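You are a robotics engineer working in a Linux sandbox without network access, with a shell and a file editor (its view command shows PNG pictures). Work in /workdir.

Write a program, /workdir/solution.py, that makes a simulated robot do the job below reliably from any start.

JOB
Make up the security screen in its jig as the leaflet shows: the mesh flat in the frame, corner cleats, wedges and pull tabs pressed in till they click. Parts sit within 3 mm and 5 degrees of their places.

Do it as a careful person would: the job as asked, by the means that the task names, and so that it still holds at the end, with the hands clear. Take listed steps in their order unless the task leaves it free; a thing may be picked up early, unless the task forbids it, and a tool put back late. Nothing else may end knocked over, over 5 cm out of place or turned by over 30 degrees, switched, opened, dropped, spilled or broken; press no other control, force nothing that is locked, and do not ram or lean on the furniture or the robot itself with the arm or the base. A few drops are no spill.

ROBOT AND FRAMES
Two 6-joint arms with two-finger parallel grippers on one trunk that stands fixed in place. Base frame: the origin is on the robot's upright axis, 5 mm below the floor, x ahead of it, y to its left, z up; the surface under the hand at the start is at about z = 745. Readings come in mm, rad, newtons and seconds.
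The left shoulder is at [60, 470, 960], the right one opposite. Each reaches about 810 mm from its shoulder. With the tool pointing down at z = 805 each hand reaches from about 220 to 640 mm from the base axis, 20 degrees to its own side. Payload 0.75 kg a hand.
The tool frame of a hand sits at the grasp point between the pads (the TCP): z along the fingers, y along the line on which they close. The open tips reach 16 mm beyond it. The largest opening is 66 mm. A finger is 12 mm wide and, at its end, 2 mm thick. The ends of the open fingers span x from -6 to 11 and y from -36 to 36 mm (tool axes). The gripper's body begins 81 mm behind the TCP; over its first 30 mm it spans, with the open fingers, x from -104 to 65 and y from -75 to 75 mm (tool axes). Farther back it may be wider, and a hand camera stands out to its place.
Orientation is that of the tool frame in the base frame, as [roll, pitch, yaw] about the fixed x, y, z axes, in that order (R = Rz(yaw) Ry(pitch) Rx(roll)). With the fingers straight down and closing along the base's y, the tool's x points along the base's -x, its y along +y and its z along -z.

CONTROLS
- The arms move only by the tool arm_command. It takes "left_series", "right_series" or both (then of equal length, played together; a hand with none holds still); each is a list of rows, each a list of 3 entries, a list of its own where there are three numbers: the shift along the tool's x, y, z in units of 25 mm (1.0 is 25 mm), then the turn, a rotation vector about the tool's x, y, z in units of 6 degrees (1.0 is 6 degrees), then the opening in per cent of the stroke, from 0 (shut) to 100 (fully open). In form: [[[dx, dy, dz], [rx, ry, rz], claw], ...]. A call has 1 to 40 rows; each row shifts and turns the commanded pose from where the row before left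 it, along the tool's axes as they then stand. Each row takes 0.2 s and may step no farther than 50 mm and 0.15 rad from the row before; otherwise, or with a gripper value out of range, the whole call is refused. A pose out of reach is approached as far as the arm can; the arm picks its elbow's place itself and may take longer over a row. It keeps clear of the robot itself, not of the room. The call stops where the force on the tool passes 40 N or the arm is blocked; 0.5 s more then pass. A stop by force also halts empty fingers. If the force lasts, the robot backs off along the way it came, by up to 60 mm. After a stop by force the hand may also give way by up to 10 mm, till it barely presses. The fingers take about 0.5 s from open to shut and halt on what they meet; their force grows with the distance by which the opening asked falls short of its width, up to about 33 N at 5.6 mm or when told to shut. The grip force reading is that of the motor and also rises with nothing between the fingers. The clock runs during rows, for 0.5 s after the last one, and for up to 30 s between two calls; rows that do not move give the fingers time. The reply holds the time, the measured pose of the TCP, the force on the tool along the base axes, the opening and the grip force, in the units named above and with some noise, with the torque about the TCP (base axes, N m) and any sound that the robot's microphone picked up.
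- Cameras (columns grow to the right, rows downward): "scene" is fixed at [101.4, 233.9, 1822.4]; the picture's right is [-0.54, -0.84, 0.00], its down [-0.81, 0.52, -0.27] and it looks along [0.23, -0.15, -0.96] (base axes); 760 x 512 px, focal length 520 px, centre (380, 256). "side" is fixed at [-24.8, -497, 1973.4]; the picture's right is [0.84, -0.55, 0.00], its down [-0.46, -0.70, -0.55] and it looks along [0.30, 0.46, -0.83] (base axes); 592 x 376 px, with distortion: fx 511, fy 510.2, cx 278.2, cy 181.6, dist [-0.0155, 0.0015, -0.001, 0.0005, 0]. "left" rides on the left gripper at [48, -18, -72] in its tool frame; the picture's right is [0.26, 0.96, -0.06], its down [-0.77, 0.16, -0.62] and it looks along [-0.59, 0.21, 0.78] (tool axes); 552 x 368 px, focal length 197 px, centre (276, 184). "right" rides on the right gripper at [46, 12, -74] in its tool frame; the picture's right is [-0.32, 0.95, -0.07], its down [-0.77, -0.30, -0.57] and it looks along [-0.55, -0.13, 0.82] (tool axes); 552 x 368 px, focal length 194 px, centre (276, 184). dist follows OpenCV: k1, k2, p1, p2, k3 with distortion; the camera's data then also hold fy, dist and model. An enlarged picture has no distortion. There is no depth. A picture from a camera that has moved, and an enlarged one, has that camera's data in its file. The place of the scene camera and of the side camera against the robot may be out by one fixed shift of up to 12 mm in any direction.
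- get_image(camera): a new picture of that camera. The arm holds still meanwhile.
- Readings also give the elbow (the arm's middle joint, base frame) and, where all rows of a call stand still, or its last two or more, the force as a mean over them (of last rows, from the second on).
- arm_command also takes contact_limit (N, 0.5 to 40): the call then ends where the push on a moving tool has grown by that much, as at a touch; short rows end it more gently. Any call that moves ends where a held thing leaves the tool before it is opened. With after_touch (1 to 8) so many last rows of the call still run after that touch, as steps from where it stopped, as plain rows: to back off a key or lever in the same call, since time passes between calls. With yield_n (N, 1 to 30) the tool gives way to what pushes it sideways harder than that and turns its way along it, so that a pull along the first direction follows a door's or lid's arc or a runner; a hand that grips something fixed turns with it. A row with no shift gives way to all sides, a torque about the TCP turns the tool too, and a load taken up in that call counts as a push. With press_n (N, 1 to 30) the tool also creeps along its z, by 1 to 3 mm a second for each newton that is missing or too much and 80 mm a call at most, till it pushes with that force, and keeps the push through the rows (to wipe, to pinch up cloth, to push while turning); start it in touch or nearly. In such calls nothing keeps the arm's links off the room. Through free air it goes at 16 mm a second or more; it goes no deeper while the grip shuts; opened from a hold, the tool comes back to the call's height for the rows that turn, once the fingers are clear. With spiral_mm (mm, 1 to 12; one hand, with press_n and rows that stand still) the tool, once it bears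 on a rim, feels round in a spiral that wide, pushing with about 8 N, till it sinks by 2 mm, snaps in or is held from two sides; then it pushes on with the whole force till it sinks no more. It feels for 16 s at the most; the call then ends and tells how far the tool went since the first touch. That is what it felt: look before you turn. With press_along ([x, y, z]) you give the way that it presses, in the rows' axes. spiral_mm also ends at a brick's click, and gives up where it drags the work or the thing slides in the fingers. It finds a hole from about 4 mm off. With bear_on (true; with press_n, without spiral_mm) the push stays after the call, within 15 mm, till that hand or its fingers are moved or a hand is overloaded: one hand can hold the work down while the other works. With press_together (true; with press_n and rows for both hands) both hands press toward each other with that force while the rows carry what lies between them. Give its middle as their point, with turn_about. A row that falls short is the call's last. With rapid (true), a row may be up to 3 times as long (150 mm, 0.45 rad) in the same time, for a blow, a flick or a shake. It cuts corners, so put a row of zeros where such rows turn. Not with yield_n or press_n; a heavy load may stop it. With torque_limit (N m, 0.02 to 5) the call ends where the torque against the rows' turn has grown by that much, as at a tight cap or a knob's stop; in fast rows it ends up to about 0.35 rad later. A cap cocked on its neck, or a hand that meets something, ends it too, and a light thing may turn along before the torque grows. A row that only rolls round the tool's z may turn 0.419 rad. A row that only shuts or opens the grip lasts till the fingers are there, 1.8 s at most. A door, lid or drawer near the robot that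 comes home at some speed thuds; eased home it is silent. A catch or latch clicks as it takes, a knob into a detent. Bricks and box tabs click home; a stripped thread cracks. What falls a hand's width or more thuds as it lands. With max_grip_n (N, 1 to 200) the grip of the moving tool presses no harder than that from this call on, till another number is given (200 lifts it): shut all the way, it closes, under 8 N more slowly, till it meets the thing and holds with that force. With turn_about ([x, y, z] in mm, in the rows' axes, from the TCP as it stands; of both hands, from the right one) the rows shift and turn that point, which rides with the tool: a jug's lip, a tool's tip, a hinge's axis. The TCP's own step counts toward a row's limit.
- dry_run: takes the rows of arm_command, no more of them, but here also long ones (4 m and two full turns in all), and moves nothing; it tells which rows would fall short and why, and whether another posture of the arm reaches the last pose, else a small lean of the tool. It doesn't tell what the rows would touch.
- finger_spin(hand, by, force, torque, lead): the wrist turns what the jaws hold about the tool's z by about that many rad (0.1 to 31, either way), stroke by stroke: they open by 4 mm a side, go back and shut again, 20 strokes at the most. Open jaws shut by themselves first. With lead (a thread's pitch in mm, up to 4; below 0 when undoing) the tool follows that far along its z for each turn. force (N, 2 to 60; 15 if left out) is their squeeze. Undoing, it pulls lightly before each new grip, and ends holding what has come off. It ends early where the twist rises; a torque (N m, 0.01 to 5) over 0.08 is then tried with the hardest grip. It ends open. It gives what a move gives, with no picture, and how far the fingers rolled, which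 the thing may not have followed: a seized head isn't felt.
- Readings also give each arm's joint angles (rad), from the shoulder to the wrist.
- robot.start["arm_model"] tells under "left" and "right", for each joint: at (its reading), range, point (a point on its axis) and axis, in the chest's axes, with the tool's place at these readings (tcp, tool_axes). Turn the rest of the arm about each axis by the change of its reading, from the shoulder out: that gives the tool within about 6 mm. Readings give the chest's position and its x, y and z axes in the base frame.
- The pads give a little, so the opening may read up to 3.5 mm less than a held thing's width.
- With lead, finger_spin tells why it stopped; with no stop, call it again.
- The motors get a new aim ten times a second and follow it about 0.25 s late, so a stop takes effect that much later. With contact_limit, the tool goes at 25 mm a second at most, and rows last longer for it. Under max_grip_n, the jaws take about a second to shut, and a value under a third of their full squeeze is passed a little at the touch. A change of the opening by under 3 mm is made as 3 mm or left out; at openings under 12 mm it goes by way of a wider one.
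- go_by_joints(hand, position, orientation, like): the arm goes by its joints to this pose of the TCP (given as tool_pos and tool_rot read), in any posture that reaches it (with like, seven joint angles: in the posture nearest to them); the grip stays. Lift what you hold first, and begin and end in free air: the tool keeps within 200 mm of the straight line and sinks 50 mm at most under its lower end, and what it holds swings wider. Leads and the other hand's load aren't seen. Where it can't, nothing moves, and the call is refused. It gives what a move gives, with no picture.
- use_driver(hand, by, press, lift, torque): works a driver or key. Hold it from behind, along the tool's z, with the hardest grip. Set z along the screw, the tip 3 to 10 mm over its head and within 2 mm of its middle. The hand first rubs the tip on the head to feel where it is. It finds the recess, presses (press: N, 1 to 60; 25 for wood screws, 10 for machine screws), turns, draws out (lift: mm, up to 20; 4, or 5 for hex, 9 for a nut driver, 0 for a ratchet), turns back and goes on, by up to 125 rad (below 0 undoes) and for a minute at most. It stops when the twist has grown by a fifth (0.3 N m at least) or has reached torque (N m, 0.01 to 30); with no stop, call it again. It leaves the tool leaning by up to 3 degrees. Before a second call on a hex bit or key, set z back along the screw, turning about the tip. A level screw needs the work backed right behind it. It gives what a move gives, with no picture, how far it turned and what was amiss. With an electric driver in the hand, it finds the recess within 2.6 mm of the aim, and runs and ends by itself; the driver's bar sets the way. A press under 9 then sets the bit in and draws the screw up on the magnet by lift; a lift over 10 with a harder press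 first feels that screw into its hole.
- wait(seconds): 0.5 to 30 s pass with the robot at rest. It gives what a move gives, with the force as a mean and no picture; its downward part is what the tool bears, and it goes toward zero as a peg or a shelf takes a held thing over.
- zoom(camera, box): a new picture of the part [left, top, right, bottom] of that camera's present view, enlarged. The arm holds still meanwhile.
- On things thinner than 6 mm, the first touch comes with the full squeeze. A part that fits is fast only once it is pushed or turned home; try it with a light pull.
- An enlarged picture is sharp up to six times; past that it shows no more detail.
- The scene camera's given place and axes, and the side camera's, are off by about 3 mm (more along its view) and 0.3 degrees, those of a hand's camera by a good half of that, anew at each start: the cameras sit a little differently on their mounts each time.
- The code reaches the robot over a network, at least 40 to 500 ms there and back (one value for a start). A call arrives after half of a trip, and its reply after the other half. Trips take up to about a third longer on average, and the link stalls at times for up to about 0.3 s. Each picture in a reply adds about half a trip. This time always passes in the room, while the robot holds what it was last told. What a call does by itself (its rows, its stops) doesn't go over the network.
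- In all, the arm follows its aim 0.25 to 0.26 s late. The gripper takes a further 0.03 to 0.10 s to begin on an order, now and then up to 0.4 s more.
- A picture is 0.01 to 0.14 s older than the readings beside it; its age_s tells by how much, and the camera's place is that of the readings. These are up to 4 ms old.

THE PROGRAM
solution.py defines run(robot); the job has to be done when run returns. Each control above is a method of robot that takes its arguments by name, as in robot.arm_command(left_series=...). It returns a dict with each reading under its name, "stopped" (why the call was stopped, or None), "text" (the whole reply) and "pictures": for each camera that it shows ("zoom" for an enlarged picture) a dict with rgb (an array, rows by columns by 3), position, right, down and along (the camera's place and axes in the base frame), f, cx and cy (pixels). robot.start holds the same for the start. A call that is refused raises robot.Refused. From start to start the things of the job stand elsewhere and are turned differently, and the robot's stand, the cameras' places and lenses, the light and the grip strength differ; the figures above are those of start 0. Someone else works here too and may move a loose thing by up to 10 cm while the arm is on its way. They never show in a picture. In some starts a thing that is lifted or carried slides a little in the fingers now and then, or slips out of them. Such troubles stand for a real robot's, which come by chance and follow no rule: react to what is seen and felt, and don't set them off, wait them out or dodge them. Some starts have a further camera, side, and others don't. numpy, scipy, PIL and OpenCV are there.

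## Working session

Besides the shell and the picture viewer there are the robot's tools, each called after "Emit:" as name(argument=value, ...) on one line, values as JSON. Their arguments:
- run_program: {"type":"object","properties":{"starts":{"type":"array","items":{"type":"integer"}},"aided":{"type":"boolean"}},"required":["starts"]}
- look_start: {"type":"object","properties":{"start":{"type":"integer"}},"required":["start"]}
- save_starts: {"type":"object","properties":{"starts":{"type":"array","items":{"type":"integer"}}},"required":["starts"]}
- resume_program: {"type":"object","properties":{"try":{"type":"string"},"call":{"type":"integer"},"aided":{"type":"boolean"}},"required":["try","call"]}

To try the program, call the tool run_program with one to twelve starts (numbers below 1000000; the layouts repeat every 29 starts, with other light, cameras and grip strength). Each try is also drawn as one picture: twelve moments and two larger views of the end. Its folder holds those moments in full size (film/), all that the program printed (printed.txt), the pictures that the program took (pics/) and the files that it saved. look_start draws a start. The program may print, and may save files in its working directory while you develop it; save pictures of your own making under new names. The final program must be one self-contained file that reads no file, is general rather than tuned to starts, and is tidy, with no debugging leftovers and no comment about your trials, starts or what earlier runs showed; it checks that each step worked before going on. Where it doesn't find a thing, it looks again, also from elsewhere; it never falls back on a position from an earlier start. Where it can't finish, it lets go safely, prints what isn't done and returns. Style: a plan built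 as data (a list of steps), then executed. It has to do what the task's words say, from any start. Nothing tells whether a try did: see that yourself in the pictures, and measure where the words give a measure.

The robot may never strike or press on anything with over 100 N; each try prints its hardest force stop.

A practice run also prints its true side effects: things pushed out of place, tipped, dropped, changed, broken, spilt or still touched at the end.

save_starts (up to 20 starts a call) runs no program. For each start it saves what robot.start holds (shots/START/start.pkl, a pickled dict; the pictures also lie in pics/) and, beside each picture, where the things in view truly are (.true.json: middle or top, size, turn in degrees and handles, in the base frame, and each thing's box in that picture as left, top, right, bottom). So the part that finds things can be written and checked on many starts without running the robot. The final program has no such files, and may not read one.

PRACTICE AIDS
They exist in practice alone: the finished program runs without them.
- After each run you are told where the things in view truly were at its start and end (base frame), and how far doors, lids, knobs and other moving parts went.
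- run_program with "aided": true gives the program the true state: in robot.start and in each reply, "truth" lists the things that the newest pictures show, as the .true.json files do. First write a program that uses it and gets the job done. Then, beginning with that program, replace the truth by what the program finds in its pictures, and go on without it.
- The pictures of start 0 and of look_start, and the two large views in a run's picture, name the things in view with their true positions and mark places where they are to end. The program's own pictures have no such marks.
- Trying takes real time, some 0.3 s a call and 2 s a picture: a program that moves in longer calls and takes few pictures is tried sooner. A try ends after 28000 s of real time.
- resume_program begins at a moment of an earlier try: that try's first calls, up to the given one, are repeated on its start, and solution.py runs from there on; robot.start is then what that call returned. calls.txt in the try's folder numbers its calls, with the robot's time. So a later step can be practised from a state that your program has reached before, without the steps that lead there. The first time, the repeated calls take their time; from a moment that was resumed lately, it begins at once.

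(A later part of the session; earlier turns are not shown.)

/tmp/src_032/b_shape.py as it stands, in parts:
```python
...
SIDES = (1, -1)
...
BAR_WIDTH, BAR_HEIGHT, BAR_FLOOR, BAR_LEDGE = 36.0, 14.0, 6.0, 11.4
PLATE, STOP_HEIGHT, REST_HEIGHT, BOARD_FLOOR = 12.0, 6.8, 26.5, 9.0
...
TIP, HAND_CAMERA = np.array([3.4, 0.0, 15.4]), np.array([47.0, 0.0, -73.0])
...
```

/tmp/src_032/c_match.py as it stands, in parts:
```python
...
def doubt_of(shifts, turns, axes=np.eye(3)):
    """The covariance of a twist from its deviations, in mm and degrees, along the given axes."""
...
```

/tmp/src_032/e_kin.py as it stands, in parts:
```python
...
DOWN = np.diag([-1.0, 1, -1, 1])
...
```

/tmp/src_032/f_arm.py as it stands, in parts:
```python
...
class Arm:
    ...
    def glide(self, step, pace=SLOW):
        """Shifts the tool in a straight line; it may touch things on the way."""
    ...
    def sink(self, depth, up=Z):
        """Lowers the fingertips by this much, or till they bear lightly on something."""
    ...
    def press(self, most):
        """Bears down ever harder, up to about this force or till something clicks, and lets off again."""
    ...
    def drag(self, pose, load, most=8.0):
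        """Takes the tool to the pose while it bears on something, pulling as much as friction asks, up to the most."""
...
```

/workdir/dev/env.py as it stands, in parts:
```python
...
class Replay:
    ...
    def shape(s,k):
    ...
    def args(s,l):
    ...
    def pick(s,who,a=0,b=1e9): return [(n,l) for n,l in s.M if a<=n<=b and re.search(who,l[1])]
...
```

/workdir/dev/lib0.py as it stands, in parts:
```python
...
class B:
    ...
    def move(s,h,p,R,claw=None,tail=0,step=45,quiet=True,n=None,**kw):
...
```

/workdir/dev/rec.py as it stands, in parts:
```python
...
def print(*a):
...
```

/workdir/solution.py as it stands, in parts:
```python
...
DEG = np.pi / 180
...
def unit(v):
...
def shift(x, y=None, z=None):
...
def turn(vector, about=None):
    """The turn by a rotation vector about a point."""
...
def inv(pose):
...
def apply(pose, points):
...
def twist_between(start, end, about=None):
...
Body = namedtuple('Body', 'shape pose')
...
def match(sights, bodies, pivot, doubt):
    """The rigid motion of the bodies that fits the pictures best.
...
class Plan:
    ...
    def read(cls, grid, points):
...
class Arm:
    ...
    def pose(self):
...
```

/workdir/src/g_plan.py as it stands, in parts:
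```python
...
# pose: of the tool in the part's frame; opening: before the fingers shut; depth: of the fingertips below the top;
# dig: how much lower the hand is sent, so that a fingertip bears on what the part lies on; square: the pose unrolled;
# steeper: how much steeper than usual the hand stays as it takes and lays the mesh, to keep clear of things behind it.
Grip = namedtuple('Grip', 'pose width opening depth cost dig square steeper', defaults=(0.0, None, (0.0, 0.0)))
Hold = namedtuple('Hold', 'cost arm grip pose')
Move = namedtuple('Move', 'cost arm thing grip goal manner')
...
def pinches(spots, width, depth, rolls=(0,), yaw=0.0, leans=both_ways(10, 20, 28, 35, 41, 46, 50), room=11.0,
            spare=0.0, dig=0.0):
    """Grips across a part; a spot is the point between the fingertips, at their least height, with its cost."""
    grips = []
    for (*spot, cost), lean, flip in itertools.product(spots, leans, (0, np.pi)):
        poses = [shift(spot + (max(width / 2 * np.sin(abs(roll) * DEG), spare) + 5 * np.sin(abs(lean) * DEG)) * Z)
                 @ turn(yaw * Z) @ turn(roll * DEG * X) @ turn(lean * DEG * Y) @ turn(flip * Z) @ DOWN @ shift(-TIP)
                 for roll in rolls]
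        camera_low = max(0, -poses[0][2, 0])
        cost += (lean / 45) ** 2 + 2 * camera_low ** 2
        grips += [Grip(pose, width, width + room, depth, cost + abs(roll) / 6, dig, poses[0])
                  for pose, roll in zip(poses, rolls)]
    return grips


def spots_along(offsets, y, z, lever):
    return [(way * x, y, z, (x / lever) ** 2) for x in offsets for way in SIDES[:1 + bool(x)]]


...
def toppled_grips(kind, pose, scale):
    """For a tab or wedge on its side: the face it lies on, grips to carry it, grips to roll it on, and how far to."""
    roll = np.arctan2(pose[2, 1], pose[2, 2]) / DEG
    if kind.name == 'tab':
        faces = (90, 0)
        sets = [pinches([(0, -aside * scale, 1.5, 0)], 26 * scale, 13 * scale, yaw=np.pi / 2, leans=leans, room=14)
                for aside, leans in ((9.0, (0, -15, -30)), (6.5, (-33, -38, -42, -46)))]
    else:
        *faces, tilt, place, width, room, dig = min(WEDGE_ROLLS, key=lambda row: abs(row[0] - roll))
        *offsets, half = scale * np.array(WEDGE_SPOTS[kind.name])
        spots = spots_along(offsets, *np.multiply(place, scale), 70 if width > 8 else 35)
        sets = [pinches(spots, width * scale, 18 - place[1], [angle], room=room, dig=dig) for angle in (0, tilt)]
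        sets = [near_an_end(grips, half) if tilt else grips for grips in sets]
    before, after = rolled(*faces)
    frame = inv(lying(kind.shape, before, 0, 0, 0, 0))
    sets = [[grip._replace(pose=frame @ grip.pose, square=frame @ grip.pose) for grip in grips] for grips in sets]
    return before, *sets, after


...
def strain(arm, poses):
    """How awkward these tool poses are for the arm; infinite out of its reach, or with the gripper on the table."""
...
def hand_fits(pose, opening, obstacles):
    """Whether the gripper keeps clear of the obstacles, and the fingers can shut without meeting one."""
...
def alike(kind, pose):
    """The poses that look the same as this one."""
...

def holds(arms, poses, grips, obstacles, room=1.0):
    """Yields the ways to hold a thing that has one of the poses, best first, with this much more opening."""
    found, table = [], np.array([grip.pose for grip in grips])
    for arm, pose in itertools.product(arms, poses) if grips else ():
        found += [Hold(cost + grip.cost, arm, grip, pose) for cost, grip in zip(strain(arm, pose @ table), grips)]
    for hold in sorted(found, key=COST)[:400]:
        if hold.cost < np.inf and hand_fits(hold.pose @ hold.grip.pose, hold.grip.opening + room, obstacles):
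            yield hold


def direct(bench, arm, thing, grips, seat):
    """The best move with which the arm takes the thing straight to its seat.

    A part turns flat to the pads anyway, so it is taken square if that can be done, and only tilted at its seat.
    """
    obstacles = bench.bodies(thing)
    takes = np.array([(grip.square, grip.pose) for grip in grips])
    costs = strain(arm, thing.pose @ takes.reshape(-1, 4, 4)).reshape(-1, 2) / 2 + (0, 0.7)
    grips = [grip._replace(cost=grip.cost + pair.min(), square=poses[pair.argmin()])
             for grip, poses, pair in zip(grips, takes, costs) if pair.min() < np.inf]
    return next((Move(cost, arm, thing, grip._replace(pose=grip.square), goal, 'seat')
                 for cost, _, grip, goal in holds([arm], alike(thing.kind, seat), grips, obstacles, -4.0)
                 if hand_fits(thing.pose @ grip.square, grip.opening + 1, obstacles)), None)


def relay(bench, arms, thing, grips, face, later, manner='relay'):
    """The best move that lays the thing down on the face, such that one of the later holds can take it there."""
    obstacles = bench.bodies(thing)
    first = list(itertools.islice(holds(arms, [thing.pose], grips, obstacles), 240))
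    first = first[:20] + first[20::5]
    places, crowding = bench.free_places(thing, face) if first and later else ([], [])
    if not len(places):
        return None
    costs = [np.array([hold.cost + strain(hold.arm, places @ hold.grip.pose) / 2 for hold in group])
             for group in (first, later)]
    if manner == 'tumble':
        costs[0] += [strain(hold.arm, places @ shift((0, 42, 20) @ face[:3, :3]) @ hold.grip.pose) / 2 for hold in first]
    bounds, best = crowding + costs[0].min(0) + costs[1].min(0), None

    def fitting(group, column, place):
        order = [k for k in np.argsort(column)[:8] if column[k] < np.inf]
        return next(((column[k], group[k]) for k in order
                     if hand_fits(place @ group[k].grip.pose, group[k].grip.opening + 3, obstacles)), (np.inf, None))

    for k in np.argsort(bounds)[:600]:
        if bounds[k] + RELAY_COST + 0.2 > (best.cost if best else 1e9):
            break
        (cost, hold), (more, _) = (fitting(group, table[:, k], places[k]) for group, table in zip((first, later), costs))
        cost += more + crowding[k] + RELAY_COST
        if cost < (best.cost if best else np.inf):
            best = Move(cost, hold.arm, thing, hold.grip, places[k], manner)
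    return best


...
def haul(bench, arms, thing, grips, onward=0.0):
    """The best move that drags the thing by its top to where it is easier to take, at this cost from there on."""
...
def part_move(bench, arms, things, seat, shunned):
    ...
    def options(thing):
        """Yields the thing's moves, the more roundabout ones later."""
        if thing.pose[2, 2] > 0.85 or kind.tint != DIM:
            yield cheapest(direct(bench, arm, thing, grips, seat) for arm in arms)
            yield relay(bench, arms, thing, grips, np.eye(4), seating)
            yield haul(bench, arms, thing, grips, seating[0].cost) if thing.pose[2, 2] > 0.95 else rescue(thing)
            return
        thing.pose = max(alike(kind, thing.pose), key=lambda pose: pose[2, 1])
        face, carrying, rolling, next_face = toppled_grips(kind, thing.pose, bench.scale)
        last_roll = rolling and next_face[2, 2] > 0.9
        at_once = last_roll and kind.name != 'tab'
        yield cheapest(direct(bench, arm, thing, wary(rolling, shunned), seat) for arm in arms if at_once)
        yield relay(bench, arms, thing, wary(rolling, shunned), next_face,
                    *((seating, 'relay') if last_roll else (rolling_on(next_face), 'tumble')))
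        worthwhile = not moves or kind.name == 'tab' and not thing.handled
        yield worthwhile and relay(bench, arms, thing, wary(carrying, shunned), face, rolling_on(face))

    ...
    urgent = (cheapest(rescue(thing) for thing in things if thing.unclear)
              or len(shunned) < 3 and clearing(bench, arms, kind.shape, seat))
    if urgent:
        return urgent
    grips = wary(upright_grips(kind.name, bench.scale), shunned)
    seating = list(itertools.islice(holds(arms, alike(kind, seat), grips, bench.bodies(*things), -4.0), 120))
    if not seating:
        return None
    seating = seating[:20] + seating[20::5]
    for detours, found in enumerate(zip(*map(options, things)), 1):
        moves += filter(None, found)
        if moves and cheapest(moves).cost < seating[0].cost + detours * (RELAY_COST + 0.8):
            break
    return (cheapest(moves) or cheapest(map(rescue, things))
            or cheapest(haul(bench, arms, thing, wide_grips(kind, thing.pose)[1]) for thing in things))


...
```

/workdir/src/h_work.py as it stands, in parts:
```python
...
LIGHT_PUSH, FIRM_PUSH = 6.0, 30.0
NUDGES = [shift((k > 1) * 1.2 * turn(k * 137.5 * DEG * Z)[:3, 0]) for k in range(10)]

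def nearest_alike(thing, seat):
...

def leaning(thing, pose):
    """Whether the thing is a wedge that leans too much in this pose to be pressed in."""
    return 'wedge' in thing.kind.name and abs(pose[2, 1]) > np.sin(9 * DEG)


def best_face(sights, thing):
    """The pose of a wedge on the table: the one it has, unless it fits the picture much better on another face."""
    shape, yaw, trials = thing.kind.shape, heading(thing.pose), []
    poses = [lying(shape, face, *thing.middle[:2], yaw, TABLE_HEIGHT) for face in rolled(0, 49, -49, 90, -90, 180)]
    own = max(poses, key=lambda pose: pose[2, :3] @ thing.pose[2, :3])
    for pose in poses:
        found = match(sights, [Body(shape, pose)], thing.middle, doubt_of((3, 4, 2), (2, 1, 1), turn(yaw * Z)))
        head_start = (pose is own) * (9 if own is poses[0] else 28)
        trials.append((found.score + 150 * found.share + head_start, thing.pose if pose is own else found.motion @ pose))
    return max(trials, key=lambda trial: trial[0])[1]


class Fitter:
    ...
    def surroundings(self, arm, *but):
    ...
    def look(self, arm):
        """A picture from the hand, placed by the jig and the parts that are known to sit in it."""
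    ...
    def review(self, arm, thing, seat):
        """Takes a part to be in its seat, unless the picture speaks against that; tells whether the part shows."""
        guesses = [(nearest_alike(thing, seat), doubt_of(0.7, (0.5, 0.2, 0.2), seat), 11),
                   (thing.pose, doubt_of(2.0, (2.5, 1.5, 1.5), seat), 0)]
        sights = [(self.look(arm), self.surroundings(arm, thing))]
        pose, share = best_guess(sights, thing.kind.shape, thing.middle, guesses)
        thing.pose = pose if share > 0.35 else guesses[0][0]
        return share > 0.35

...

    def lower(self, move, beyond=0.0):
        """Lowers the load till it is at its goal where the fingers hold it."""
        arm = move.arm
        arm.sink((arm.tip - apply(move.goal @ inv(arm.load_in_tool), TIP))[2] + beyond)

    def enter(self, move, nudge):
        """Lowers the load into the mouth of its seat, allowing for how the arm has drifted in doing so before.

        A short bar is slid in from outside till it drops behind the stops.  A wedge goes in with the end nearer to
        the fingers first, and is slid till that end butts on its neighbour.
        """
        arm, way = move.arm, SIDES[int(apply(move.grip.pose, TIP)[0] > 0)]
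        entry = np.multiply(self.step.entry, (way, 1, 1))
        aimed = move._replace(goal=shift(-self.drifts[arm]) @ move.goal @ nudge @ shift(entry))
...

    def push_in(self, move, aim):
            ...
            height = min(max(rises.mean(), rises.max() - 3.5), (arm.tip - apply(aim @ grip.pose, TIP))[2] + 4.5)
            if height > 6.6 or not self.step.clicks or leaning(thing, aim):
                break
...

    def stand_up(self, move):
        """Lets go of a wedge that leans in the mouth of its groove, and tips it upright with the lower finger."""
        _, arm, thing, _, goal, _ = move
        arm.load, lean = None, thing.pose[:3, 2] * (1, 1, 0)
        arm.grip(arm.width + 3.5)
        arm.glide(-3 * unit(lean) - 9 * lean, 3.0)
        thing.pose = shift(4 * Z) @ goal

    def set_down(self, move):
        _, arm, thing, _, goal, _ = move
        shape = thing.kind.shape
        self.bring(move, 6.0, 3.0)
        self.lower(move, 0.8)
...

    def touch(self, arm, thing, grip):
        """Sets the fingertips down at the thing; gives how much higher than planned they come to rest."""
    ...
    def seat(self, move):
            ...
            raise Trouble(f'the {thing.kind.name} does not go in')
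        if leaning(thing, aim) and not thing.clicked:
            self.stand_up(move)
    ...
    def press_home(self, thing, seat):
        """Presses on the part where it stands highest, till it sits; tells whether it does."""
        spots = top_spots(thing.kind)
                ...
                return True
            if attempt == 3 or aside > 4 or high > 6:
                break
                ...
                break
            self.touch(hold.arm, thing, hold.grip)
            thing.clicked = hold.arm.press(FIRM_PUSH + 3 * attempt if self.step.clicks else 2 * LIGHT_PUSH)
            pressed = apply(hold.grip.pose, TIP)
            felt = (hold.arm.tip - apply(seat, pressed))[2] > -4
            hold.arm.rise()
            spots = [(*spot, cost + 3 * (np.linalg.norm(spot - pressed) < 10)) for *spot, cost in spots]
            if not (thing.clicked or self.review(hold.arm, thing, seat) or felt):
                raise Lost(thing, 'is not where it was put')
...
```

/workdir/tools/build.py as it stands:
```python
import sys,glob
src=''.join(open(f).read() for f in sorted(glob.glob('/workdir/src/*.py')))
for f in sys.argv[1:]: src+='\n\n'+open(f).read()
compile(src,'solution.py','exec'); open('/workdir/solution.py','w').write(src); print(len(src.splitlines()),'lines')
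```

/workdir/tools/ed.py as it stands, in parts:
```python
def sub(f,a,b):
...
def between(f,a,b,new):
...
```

```bash
cd /workdir && cat dev/env.py && grep -n "def best_guess" -A22 src/c_match.py && cat dev/rehearse.py
```

```text
import sys,glob,pickle,time,os
os.environ.setdefault('OMP_NUM_THREADS','1');os.environ.setdefault('OPENBLAS_NUM_THREADS','1')
sys.path.insert(0,'/workdir/tools')
from common import loadpic,log8,S8,truth,Image
for f in sorted(glob.glob('/workdir/src/*.py')): exec(compile(open(f).read(),f,'exec'))
np.set_printoptions(linewidth=200,suppress=True,precision=2)
def overlay(view,bodies,others=(),g=0.7,im=None,col=(0,255,255)):
    if im is None: im=np.ascontiguousarray((255*(view.rgb/255.)**g).astype('uint8'))
    e=visible_edges(view,bodies,list(others))
    if len(e.points)==0: return im
    pl,ev=edge_peaks(view,e,3,2); ok=((abs(pl)<1.2*e.blur[:,None])&(ev>.3)).any(1)
    for u,o in zip(view.project(e.points)[0],ok): cv2.circle(im,(int(u[0]*16),int(u[1]*16)),12,col if o else (255,0,0),-1,cv2.LINE_AA,4)
    return im
def sheet(ims,cols=3,w=480,out='/tmp/a.png'):
    h=int(w*ims[0].shape[0]/ims[0].shape[1]); ims=[cv2.resize(i,(w,h),interpolation=cv2.INTER_AREA) for i in ims]
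    while len(ims)%cols: ims.append(ims[0]*0)
    Image.fromarray(np.vstack([np.hstack(ims[k:k+cols]) for k in range(0,len(ims),cols)])).save(out)
def label(im,t): cv2.putText(im,t,(4,16),0,.55,(0,0,0),3);cv2.putText(im,t,(4,16),0,.55,(255,255,0),1); return im
def readpose(s,h):
    T=shift(np.array(s[h+'_tool_pos'],float));T[:3,:3]=Rotation.from_euler('xyz',s[h+'_tool_rot']).as_matrix();return T
class FakeScene:
    def __init__(s,i):
        L=log8(i); s.L=L
        s.full=[l for l in L if l[0]=='pic' and l[2]=='full'][0]; s.truth=pickle.load(open('/workdir/dev/truth%d.pkl'%i,'rb')); s.full=s.full[4]
        T=[l[1]['rgb'].astype('f4') for l in L if l[0]=='tile']; F=cv2.resize(s.full['rgb'].astype('f4'),(2280,1536))
        for k in range(9):
            r=F[k//3*512:][:512,k%3*760:][:,:760]; T[k]=T[k]*np.median((r+1)/(T[k]+1))
        s.big=np.vstack([np.hstack(T[k:k+3]) for k in(0,3,6)]); s.n=0
    def get_image(s,camera): return {'pictures':{'scene':s.full}}
    def zoom(s,camera,box):
        s.n+=1; l,t,r,b=box; k=760/(r-l); p=dict(s.full); p.update(f=p['f']*k,cx=(p['cx']-l)*k,cy=(p['cy']-t)*k)
        M=np.array([[3/k,0,3*l+1.5/k-.5],[0,3/k,3*t+1.5/k-.5]])
        p['rgb']=np.clip(cv2.warpAffine(s.big,M,(760,512),flags=cv2.WARP_INVERSE_MAP|cv2.INTER_CUBIC),0,255).astype('u1')
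        return {'pictures':{'zoom':p}}
def loadbench(i):
    s,F,T=pickle.load(open('/workdir/dev/bench/bench%d.pkl'%i,'rb')); b=Bench(None); b.scale=s; b.kinds=part_kinds(s)
    b.fixtures.update({k:Body({'jig':Shape(jig_solids(),s),'leaflet':Shape(leaflet_solids()),'rest':Shape(rest_solids())}[k],v) for k,v in F.items() if k in('jig','leaflet','rest')})
    b.things=[Thing(b.kinds[n],p,doubt_of(1,1)) for n,p in T if abs(p[1,3])<590 or p[1,3]>0]; b.footprints=np.vstack([apply(p,s.corners) for s,p in [b.fixtures['jig']]+[t.body for t in b.things]]); return b
def topmap(b,extra=(),k=0.36):
    im=np.full((int(760*k),int(1400*k),3),235,'u1'); P=lambda p:np.c_[(700-p[:,1])*k,(900-p[:,0])*k].round().astype('i4')
    for s in SHOULDERS.values():
        for r in (590,700): cv2.circle(im,tuple(int(v) for v in P(s[None])[0]),int(r*k),(150,150,255),1,cv2.LINE_AA)
    for shape,pose in sorted([*b.bodies(),*extra],key=lambda o:o.pose[2,3]):
        cv2.fillConvexPoly(im,cv2.convexHull(P(apply(pose,shape.corners))),[int(c*.85) for c in shape.colours[0]],cv2.LINE_AA)
    return im
def loadlog(r): return pickle.load(open('/workdir/runs/%s/log.pkl'%r,'rb'))
def logpic(L,n):
    c=[l for l in L if l[0]=='call' and l[1]==n][0]; p=dict(list(c[4]['pictures'].values())[0]); p['rgb']=cv2.imdecode(p['rgb'],1); return p
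def picnums(L,a,b): return [l[1] for l in L if l[0]=='call' and a<=l[1]<=b and l[2] in('get_image','zoom') and isinstance(l[4],dict)]
def bright(p,g=.7): return np.ascontiguousarray((255*(p['rgb']/255.)**g).astype('u1'))
class Replay:
    def __init__(s,r):
        s.L=loadlog(r); s.S=[l[1] for l in s.L if l[0]=='shapes'][0]; s.cache={}; s.M=[]; n=0
        for l in s.L:
            if l[0]=='call': n=l[1]
            if l[0]=='match': s.M.append((n,l))
    def shape(s,k):
        if k not in s.cache: s.cache[k]=Shape([Solid(*x) for x in s.S[k][0]],s.S[k][1])
        return s.cache[k]
    def B(s,bs): return [Body(s.shape(k),p.astype(float)) for k,p in bs]
    def args(s,l):
        sights,bodies,pivot,doubt=l[5]; out=[]
        for n,w,pose,o in sights:
            v=View(logpic(s.L,n),pose); out.append((v.woven(w[0]) if w else v,s.B(o)))
        return out,s.B(bodies),pivot,doubt
    def pick(s,who,a=0,b=1e9): return [(n,l) for n,l in s.M if a<=n<=b and re.search(who,l[1])]
    def draw(s,n,l,again=False,k=0,filt=False):
        sights,bodies,pivot,doubt=s.args(l)
        if again: m=match(sights,bodies,pivot,doubt); M,sh=m.motion,m.share
        else: M,sh=twisted(np.eye(4),l[4],pivot),l[2]
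        v,o=sights[k]
        return label(overlay(v,[Body(b.shape,M@b.pose) for b in bodies],o,im=np.ascontiguousarray((v.smooth*1.5).clip(0,255).astype('u1')) if filt else None),'%d %s %.2f'%(n,l[1],sh))
class Dummy: pass
def state_at(r,n,L=None):
    """Fitter as saved at the last step end before call n."""
    L=L or loadlog(r); k=0; blob=None
    for l in L:
        if l[0]=='call': k=l[1]
        if l[0]=='state' and k<=n: blob=l[1]
    rb=Dummy(); rb.start=dict([l[1] for l in L if l[0]=='start'][0]); rb.start['pictures']={k:{**p,'rgb':cv2.imdecode(p['rgb'],1)} for k,p in rb.start['pictures'].items()}
    f=Fitter(rb); src=open('/workdir/dev/dbg.py').read(); exec(src[src.index('def load_state'):src.index('RESUME=')],globals()); load_state(f,blob); return f
def scenes(L): return [l[1] for l in L if l[0]=='call' and l[2]=='get_image' and l[3]['camera']=='scene']
class LogScene:
    """Serves a logged scene picture and the logged zooms that followed it."""
    def __init__(s,L,n):
        s.full=logpic(L,n); s.z=[]; s.hit=s.n=0
        for l in L:
            if l[0]=='call' and l[1]==n: s.truth=l[4].get('truth')
            if l[0]=='call' and l[1]>n:
                if l[2]!='zoom': break
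                s.z.append((np.array(l[3]['box']),logpic(L,l[1])))
    def get_image(s,camera): return {'pictures':{'scene':s.full}}
    def zoom(s,camera,box):
        s.n+=1; l,t,r,b=box; m=.12*(r-l); C=[(B[2]-B[0],k) for k,(B,p) in enumerate(s.z) if B[0]<l+1.5*m and B[1]<t+m and B[2]>r-1.5*m and B[3]>b-m]
        if C: s.hit+=1; return {'pictures':{'zoom':s.z[min(C)[1]][1]}}
        k=760/(r-l); p=dict(s.full); p.update(f=p['f']*k,cx=(p['cx']-l)*k,cy=(p['cy']-t)*k)
        p['rgb']=cv2.warpAffine(p['rgb'],np.array([[1/k,0,l+.5/k-.5],[0,1/k,t+.5/k-.5]]),(760,512),flags=cv2.WARP_INVERSE_MAP|cv2.INTER_CUBIC)
        return {'pictures':{'zoom':p}}
class DirScene(LogScene):
    """Serves a scene picture of a plain try, and the zooms that followed it."""
    def __init__(s,r,n):
        d='/workdir/runs/%s/pics/'%r; s.full=loadpic(d+'%03d_scene.png'%n); s.z=[]; s.hit=s.n=0; k=n+1
        while os.path.exists(d+'%03d_zoom.png'%k):
            p=loadpic(d+'%03d_zoom.png'%k); m=p['f']/s.full['f']; l,t=s.full['cx']-p['cx']/m,s.full['cy']-p['cy']/m; h,w=p['rgb'].shape[:2]
            s.z.append((np.array([l,t,l+w/m,t+h/m]),p)); k+=1
def dirscenes(r): return sorted(int(os.path.basename(f).split('_')[0]) for f in glob.glob('/workdir/runs/%s/pics/*_scene.png'%r))
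def fresh_fitter():
    rb=Dummy(); rb.start=pickle.load(open('/workdir/dev/start.pkl','rb')); return Fitter(rb)
def bench2(i):
    s,F,T,fp,bt,con=pickle.load(open('/workdir/dev/b2/%d.pkl'%i,'rb')); b=Bench(None); b.scale=s; b.kinds=part_kinds(s); b.footprints=fp; b.beyond_table=np.unpackbits(bt).reshape(Plan.SIZE)>0
    b.fixtures.update({k:Body({'jig':Shape(jig_solids(),s),'leaflet':Shape(leaflet_solids()),'rest':Shape(rest_solids())}[k],v) for k,v in F.items() if k in('jig','leaflet','rest')})
    b.things=[Thing(b.kinds[n],p,doubt_of(1,1),m) for n,p,m,u in T]; b.latest=Dummy(); b.latest.contrast=con.astype('f4'); return b
def seat_for(b,step): return b.jig@shift((b.scale-1)*step.place[:3,3])@step.place
def staged(k,n):
    """The first-survey bench of layout k with the first n steps done."""
    b=bench2(k)
    for s in PLAN[:n]:
        L=b.loose(s.kind)
        if L: b.things.remove(L[0])
        t=Thing(b.kinds[s.kind],seat_for(b,s),doubt_of(1,1)); t.seated=True; b.things.append(t)
    return b
def gtxt(T): return 'tip %s z %s y %s'%(apply(T,TIP).round(),T[:3,2].round(2),T[:3,1].round(2))
281:def best_guess(sights, shape, pivot, guesses):
282-    """Matches each guess of (pose, doubt, head start); gives the pose that fits best and the share of its edges."""
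283-    trials = [(match(sights, [Body(shape, pose)], pivot, doubt), pose, start) for pose, doubt, start in guesses]
284-    found, pose, _ = max(trials, key=lambda trial: trial[0].score + trial[2])
285-    return found.motion @ pose, found.share
286-
287-
288-def match_weave(view, body):
289-    """The pose of a level wire mesh near the body's, and the share of it in which the period of its wires shows."""
290-    (shape, pose), fine, size = body, 6, 2560
291-    pitch, marks = WIRE_PITCH * shape.high[0] / MESH_LONG, np.arange(-65, 65, 1 / fine)
292-    grid, wave = np.dstack(np.meshgrid(pitch * marks, pitch * marks, 1.0, indexing='ij')), np.exp(2j * np.pi * marks)
293-    halves, crossings = shape.high[:2] / pitch, marks[::fine]
294-
295-    def grain():
296-        tones = np.log(sample(view.rgb, view.project(apply(pose, grid))[0]) + 20)
297-        return tones - cv2.GaussianBlur(tones, (0, 0), 4)
298-
299-    def ripple(axis, middles=marks, breadth=3.3):
300-        """From 0 to 1, how clearly the wires that run along the axis show: along it, in strips with these middles."""
301-        strips = np.exp(-0.5 * ((marks - np.c_[middles]) / breadth) ** 2) / (2.5 * breadth * fine)
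302-        energy = (np.abs(np.tensordot(grain(), strips * wave, (1 - axis, 1))) ** 2).sum(1)
303-        return energy / (energy + 0.022 ** 2)
exec(open('/workdir/dev/env.py').read())
def jolt(b,rng):
    for _ in range(60):
        t=rng.choice([t for t in b.things if t.kind.name not in UNDRAWN and not b.in_board(t.kind,t.pose)]); g=shift(rng.uniform(55,100)*turn(rng.uniform(0,7)*Z)[:3,0])@t.pose
        if gap(Body(t.kind.shape,g),b.bodies(t))>5 and b.from_edge(corners_of(Body(t.kind.shape,g))).min()>5: t.pose=g; return '%s->%s'%(t.kind.name,t.middle[:2].round())
def way(b,arm,a,c,th,grip):
    arm.joints=arm.joints_for(shift(35*Z)@a); arm.load=th; arm.load_in_tool=inv(grip.pose); arm.width=arm.opening=grip.width
    legs=route(arm,shift(25*Z)@c,b.bodies(th)); J=np.vstack([np.linspace(a[0],c[0],12) for a,c in zip(legs,legs[1:])]); P=[arm.calibration.tool(j) for j in J]; arm.load=None
    return min(min(corners_of(Body(th.kind.shape,T@arm.load_in_tool))[:,2].min()-TABLE_HEIGHT,gap(Body(GRIPPER,T),b.bodies(th)),gap(Body(th.kind.shape,T@arm.load_in_tool),b.bodies(th))) for T in P)
def rehearse(k,seed):
    rng=np.random.default_rng(seed*100+k); b=bench2(k); f=fresh_fitter(); out=[]
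    b.things=[t for t in b.things if t.merit>.9]
    for a in f.arms: a.calibration.values=rng.normal(size=23)*Calibration.DOUBTS*.7*(seed>0)
    if seed>0: out.append(jolt(b,rng))
    for i,st in enumerate(PLAN):
        seat=seat_for(b,st); txt=''
        for r in range(9):
            things=b.loose(st.kind)
            m=things and st.choose(b,f.arms,things,seat,[])
            if not m: 
                txt+='-' if not things else ' NONE%s '%[t.middle[:2].round() for t in things]
                break
            th=m.thing; txt+=m.manner[:2]+('%.0f'%m.cost if m.cost>7 else '')
            if m.manner in('seat','relay','tumble'):
                g=way(b,m.arm,th.pose@m.grip.pose,m.goal@m.grip.pose,th,m.grip)
                m.arm.load_in_tool=inv(m.grip.pose)
                try: A=attitude(m); tl=np.arccos(min(1,A[2,:3]@m.goal[2,:3]))/DEG; txt+='/%.0f'%tl if tl>8 else ''
                except Trouble: txt+='ATT'
            elif m.manner=='spread': g=way(b,m.arm,sheet_path(th.body,m.grip,False)[-1],sheet_path(Body(th.kind.shape,m.goal),m.grip,True)[-1],th,m.grip); txt+='%.0f'%m.cost
            else: g=99
            if g<6: txt+='(GAP%.0f)'%g
            if m.manner in('seat','spread'): break
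            th.handled|=m.manner!='haul'
            if m.manner=='haul': th.pose=m.goal
            else:
                face=min(th.kind.faces,key=lambda face:np.linalg.norm((face-m.goal)[2,:3])); th.pose=m.goal
                th.pose=lying(th.kind.shape,face,*th.middle[:2],heading(th.pose),corners_of(th.body)[:,2].min())
        else: txt+=' LOOP '
        if not m or m.manner not in('seat','spread'):
            th=things[0] if things else Thing(b.kinds[st.kind],seat,doubt_of(1,1))
            if not things: b.things.append(th)
        th.pose,th.seated=seat,True
        if txt!='se': out.append('%d:%s'%(i,txt))
    print(k,seed,*out,flush=True)
seed=int(sys.argv[1])
for k in map(int,sys.argv[2:]): rehearse(k,seed)
```

```bash
cd /workdir && cp -r src /tmp/src_033 && cp solution.py /tmp/solution_033.py && cat > /tmp/t.py <<'E'
exec(open('/workdir/dev/env.py').read())
ims=[]
for r,ns in (('033_start192',(112,138,173)),('033_start193',(314,382))):
    R=Replay(r)
    for n in ns:
        P=R.pick('best_guess',n,n)
        sights,bodies,pivot,doubt=R.args(P[0][1]); seat=bodies[0].pose; sh=bodies[0].shape
        _,b2,_,d2=R.args(P[1][1]); way=unit(b2[0].pose[:3,2]*(1,1,0))
        out=[]
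        for name,p,d in (('seat',seat,doubt),('hand',b2[0].pose,d2),('stop',shift(3.4*Z-3.5*way)@turn(11*DEG*np.cross(Z,way),apply(seat,(0,18,0)))@seat,d2)):
            m=match(sights,[Body(sh,p)],pivot,d); t=twist_between(np.eye(4),inv(seat)@m.motion@p,sh.middle)
            out.append('%s %.0f %.2f %s'%(name,m.score,m.share,np.r_[t[:3],t[3:]/DEG].round(1)))
        print(r,n,*out,sep=' | ')
E
python3 /tmp/t.py
```

```text
033_start192 | 112 | seat 89 0.58 [ 0.2 -3.5  0.2  0.3  0.1  0.4] | hand 53 0.50 [  5.7  -1.8   5.9 -28.4  -0.3   0.6] | stop 135 0.67 [  3.6  -3.7   4.2 -11.1  -0.4   0.8]
033_start192 | 138 | seat 98 0.60 [-0.5 -0.7 -0.5  0.3  0.4  0.8] | hand 91 0.64 [ -4.    1.2   4.3 -20.4   0.6   1.1] | stop 160 0.70 [-1.8 -0.8  3.9 -8.8  0.7  1. ]
033_start192 | 173 | seat 170 0.73 [-0.1 -0.5  0.3  0.2  0.  -0. ] | hand 170 0.73 [ 0.1 -0.4  0.5  0.7  0.2 -0.1] | stop 147 0.72 [ 0.1 -0.3  1.   1.8 -0.3  0. ]
033_start193 | 314 | seat -11 0.28 [ 0.1 -0.7  0.5  0.   0.1  0.1] | hand 83 0.54 [  0.2   1.    7.5 -26.    0.6   1.4] | stop 200 0.78 [  0.5  -7.4   4.2 -12.7  -0.3   2.3]
033_start193 | 382 | seat 12 0.34 [ 0.2 -1.4  1.1  0.1  0.1 -0.1] | hand 87 0.55 [  0.2   2.3   4.9 -24.7   0.9  -0.3] | stop 220 0.84 [  1.8  -3.9   2.9 -12.3   0.    0.5]
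```

```bash
cd /workdir && cat > /tmp/e.py <<'E'
exec(open('/workdir/tools/ed.py').read())
g='g_plan.py'; h='h_work.py'
sub(g,"""# dig: how much lower the hand is sent, so that a fingertip bears on what the part lies on; square: the pose unrolled;
""","""# dig: how much lower the hand is sent, so that a fingertip bears on what the part lies on;
# takes: the pose unrolled, and rolled only so far that both fingers still meet the part;
""")
sub(g,"cost dig square steeper","cost dig takes steeper")
between(g,"    grips = []\n    for (*spot, cost), lean, flip","def spots_along",'''    grips, mild = [], rolls[0] + np.clip(np.subtract(rolls, rolls[0]), -15, 15)
    turns = np.array([[turn(yaw * Z) @ turn(roll * DEG * X) for roll in angles] for angles in (rolls, mild)])
    for (*spot, cost), lean, flip in itertools.product(spots, leans, (0, np.pi)):
        poses = shift(spot) @ turns @ turn(lean * DEG * Y) @ turn(flip * Z) @ DOWN @ shift(-TIP)
        poses[..., 2, 3] += np.maximum(width / 2 * np.abs(turns[..., 2, 1]), spare) + 5 * np.sin(abs(lean) * DEG)
        camera_low = max(0, -poses[0, 0, 2, 0])
        cost += (lean / 45) ** 2 + 2 * camera_low ** 2
        grips += [Grip(pose, width, width + room, depth, cost + abs(roll) / 6, dig, (poses[0, 0], take))
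                  for pose, take, roll in zip(*poses, rolls)]
    return grips


''')
sub(g,"square=frame @ grip.pose)","takes=frame @ grip.takes)")
between(g,"    takes = np.array([(grip.square","def relay",'''    costs = strain(arm, thing.pose @ np.vstack([grip.takes for grip in grips])).reshape(-1, 2) / 2 + (0, 0.7)
    grips = [grip._replace(cost=grip.cost + pair.min(), takes=[grip.takes[pair.argmin()]])
             for grip, pair in zip(grips, costs) if pair.min() < np.inf]
    return next((Move(cost, arm, thing, as_taken(grip), goal, 'seat')
                 for cost, _, grip, goal in holds([arm], alike(thing.kind, seat), grips, obstacles, -4.0)
                 if hand_fits(thing.pose @ as_taken(grip).pose, grip.opening + 1, obstacles)), None)


''')
sub(g,"def holds(arms",'''def as_taken(grip):
    return grip._replace(pose=grip.takes[-1])


def holds(arms''')
sub(g,"""            yield relay(bench, arms, thing, grips, np.eye(4), seating)
            yield haul(bench, arms, thing, grips, seating""","""            yield relay(bench, arms, thing, takes, np.eye(4), seating)
            yield haul(bench, arms, thing, takes, seating""")
sub(g,"    seating = seating[:20] + seating[20::5]\n","""    takes = list(map(as_taken, grips))
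    seating = [hold._replace(grip=as_taken(hold.grip)) for hold in seating[:20] + seating[20::5]]
""")
between(h,"def leaning(thing, pose)","def best_face",'''def leaning(pose):
    """Whether a part leans too much to one side in this pose to go in by itself."""
    return abs(pose[2, 1]) > np.sin(9 * DEG)


''')
between(h,"    def lower(self, move","    def enter",'''    def lower(self, move, beyond=0.0):
        """Lowers the load till it is at its goal beside one of the fingertips."""
        arm = move.arm
        tips = TIP + np.outer(SIDES, arm.width / 2 * Y)
        arm.sink((apply(arm.pose, tips) - apply(move.goal @ inv(arm.load_in_tool), tips))[:, 2].min() + beyond)

''')
sub(h,"or not self.step.clicks or leaning(thing, aim):","or not self.step.clicks or leaning(aim) and 'wedge' in thing.kind.name:")
between(h,"    def stand_up(self, move)","    def set_down",'''    def stand_up(self, move):
        """Draws a leaning bar up to the stops at its low edge; tips a leaning wedge upright with the lower finger."""
        _, arm, thing, _, goal, _ = move
        lean = thing.pose[:3, 2] * (1, 1, 0)
        if 'bar' in thing.kind.name:
            arm.drag(shift(4 * unit(lean)) @ arm.pose, LIGHT_PUSH, 6.0)
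        if 'wedge' in thing.kind.name:
            arm.load, thing.pose = None, shift(4 * Z) @ goal
            arm.grip(arm.width + 3.5)
            arm.glide(-3 * unit(lean) - 9 * lean, 3.0)

''')
sub(h,"if leaning(thing, aim) and not thing.clicked:","if leaning(aim) and not thing.clicked:")
between(h,"        guesses = [(nearest_alike(thing, seat), doubt_of(0.7","        sights = [(self.look(arm), self.surroundings(arm, thing))]",'''        seat = nearest_alike(thing, seat)
        others = [thing.pose] + [seat @ pose for pose in ON_A_STOP if 'bar' in thing.kind.name]
        guesses = [(seat, doubt_of(0.7, (0.5, 0.2, 0.2), seat), 11)]
        guesses += [(pose, doubt_of(2.0, (2.5, 1.5, 1.5), seat), 0) for pose in others]
''')
sub(h,"NUDGES = [","ON_A_STOP = [shift(0, 3.5 * side, STOP_HEIGHT / 2) @ turn(11 * side * DEG * X, BAR_WIDTH / 2 * Y) for side in SIDES]\nNUDGES = [")
sub(h,'''"""Presses on the part where it stands highest, till it sits; tells whether it does."""''','''"""Presses on the part where it stands highest, and slides a bar too, till it sits; tells whether it does."""''')
sub(h,"if attempt == 3 or aside > 4 or high > 6:","if attempt == 3 or aside > (4 if self.step.clicks else 14) or high > 5.5 + thing.kind.shape.radius / 30:")
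sub(h,"""            self.touch(hold.arm, thing, hold.grip)
            thing.clicked = hold.arm.press(FIRM_PUSH + 3 * attempt if self.step.clicks else 2 * LIGHT_PUSH)
            pressed = apply(hold.grip.pose, TIP)
""","""            self.touch(hold.arm, thing, hold.grip)
            pressed = apply(hold.grip.pose, TIP)
            if not self.step.clicks:
                way = apply(nearest_alike(thing, seat) - thing.pose, pressed * (1, 1, 0)) * (1, 1, 0)
                hold.arm.drag(shift(way + 1.5 * unit(way)) @ hold.arm.pose, LIGHT_PUSH)
            thing.clicked = hold.arm.press(FIRM_PUSH + 3 * attempt if self.step.clicks else 2 * LIGHT_PUSH)
""")
E
python3 /tmp/e.py && grep -n "square" src/*.py; sed -n 20,97p src/a_geom.py; python3 dev/rehearse.py 0 18 19
```

```text
src/g_plan.py:207:    A part turns flat to the pads anyway, so it is taken square if that can be done, and only tilted at its seat.

DEG = np.pi / 180
X, Y, Z = np.eye(3)
SHOULDERS = {'left': np.array([60.0, 470.0, 960.0]), 'right': np.array([60.0, -470.0, 960.0])}


class Trouble(Exception):
    """Something did not work out as it should."""


class Lost(Trouble):
    """It is no longer known where a thing is."""

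    def __init__(self, thing, how):
        super().__init__(f'the {thing.kind.name} {how}')
        self.thing = thing


# ---------------------------------------------------------------- poses

def unit(v):
    return v / np.maximum(np.linalg.norm(v, axis=-1, keepdims=True), 1e-12)


def shift(x, y=None, z=None):
    pose = np.eye(4)
    pose[:3, 3] = x if y is None else (x, y, z)
    return pose


def turn(vector, about=None):
    """The turn by a rotation vector about a point."""
    pose = np.eye(4)
    pose[:3, :3] = cv2.Rodrigues(np.asarray(vector, float))[0]
    if about is not None:
        pose[:3, 3] = about - pose[:3, :3] @ about
    return pose


def inv(pose):
    back = np.eye(4)
    back[:3, :3] = pose[:3, :3].T
    back[:3, 3] = -pose[:3, :3].T @ pose[:3, 3]
    return back


def apply(pose, points):
    return np.asarray(points, float) @ pose[:3, :3].T + pose[:3, 3]


def rotvec(pose):
    return Rotation.from_matrix(pose[:3, :3]).as_rotvec()


def twisted(pose, twist, about=None):
    """The pose shifted by twist[:3] and turned by twist[3:] about a point (its origin by default)."""
    return shift(twist[:3]) @ turn(twist[3:], pose[:3, 3] if about is None else about) @ pose


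def twist_between(start, end, about=None):
    about = start[:3, 3] if about is None else about
    motion = end @ inv(start)
    return np.r_[apply(motion, about) - about, rotvec(motion)]


def apart(first, second, points):
    """How far the points of a body move, at most, along each axis between two of its poses."""
    return np.abs(apply(first, points) - apply(second, points)).max(0)


def heading(pose):
    return np.arctan2(pose[1, 0], pose[0, 0])


def wrap(angle):
    return (angle + np.pi) % (2 * np.pi) - np.pi


18 0 0:re8se/20 3:rese 5:rese 8:sp0 9:se8/13 12:rese 13:rese 14:rerese
19 0 0:re12se8/24 3:ha8harese 8:sp0 9:se11/20 10:- 12:- 13:rese 14:rese
```

```bash
cd /workdir && df -h /workdir | tail -1 && du -sh runs && python3 dev/rehearse.py 0 2 10 15 20 && python3 tools/build.py dev/dbg.py dev/rec.py
```

```text
/dev/vda        252G   24G   58G  29% /
22G	runs
2 0 3:- 5:rese 8:sp4 9:rese 12:rese 13:rese 14:rerese
10 0 0:rese 3:- 8:sp4 12:hase 13:rese 14:rese
15 0 8:sp0 13:rese 14:-
20 0 0:rese 3:rese 8:sp5 13:rese 14:rese
2509 lines
```

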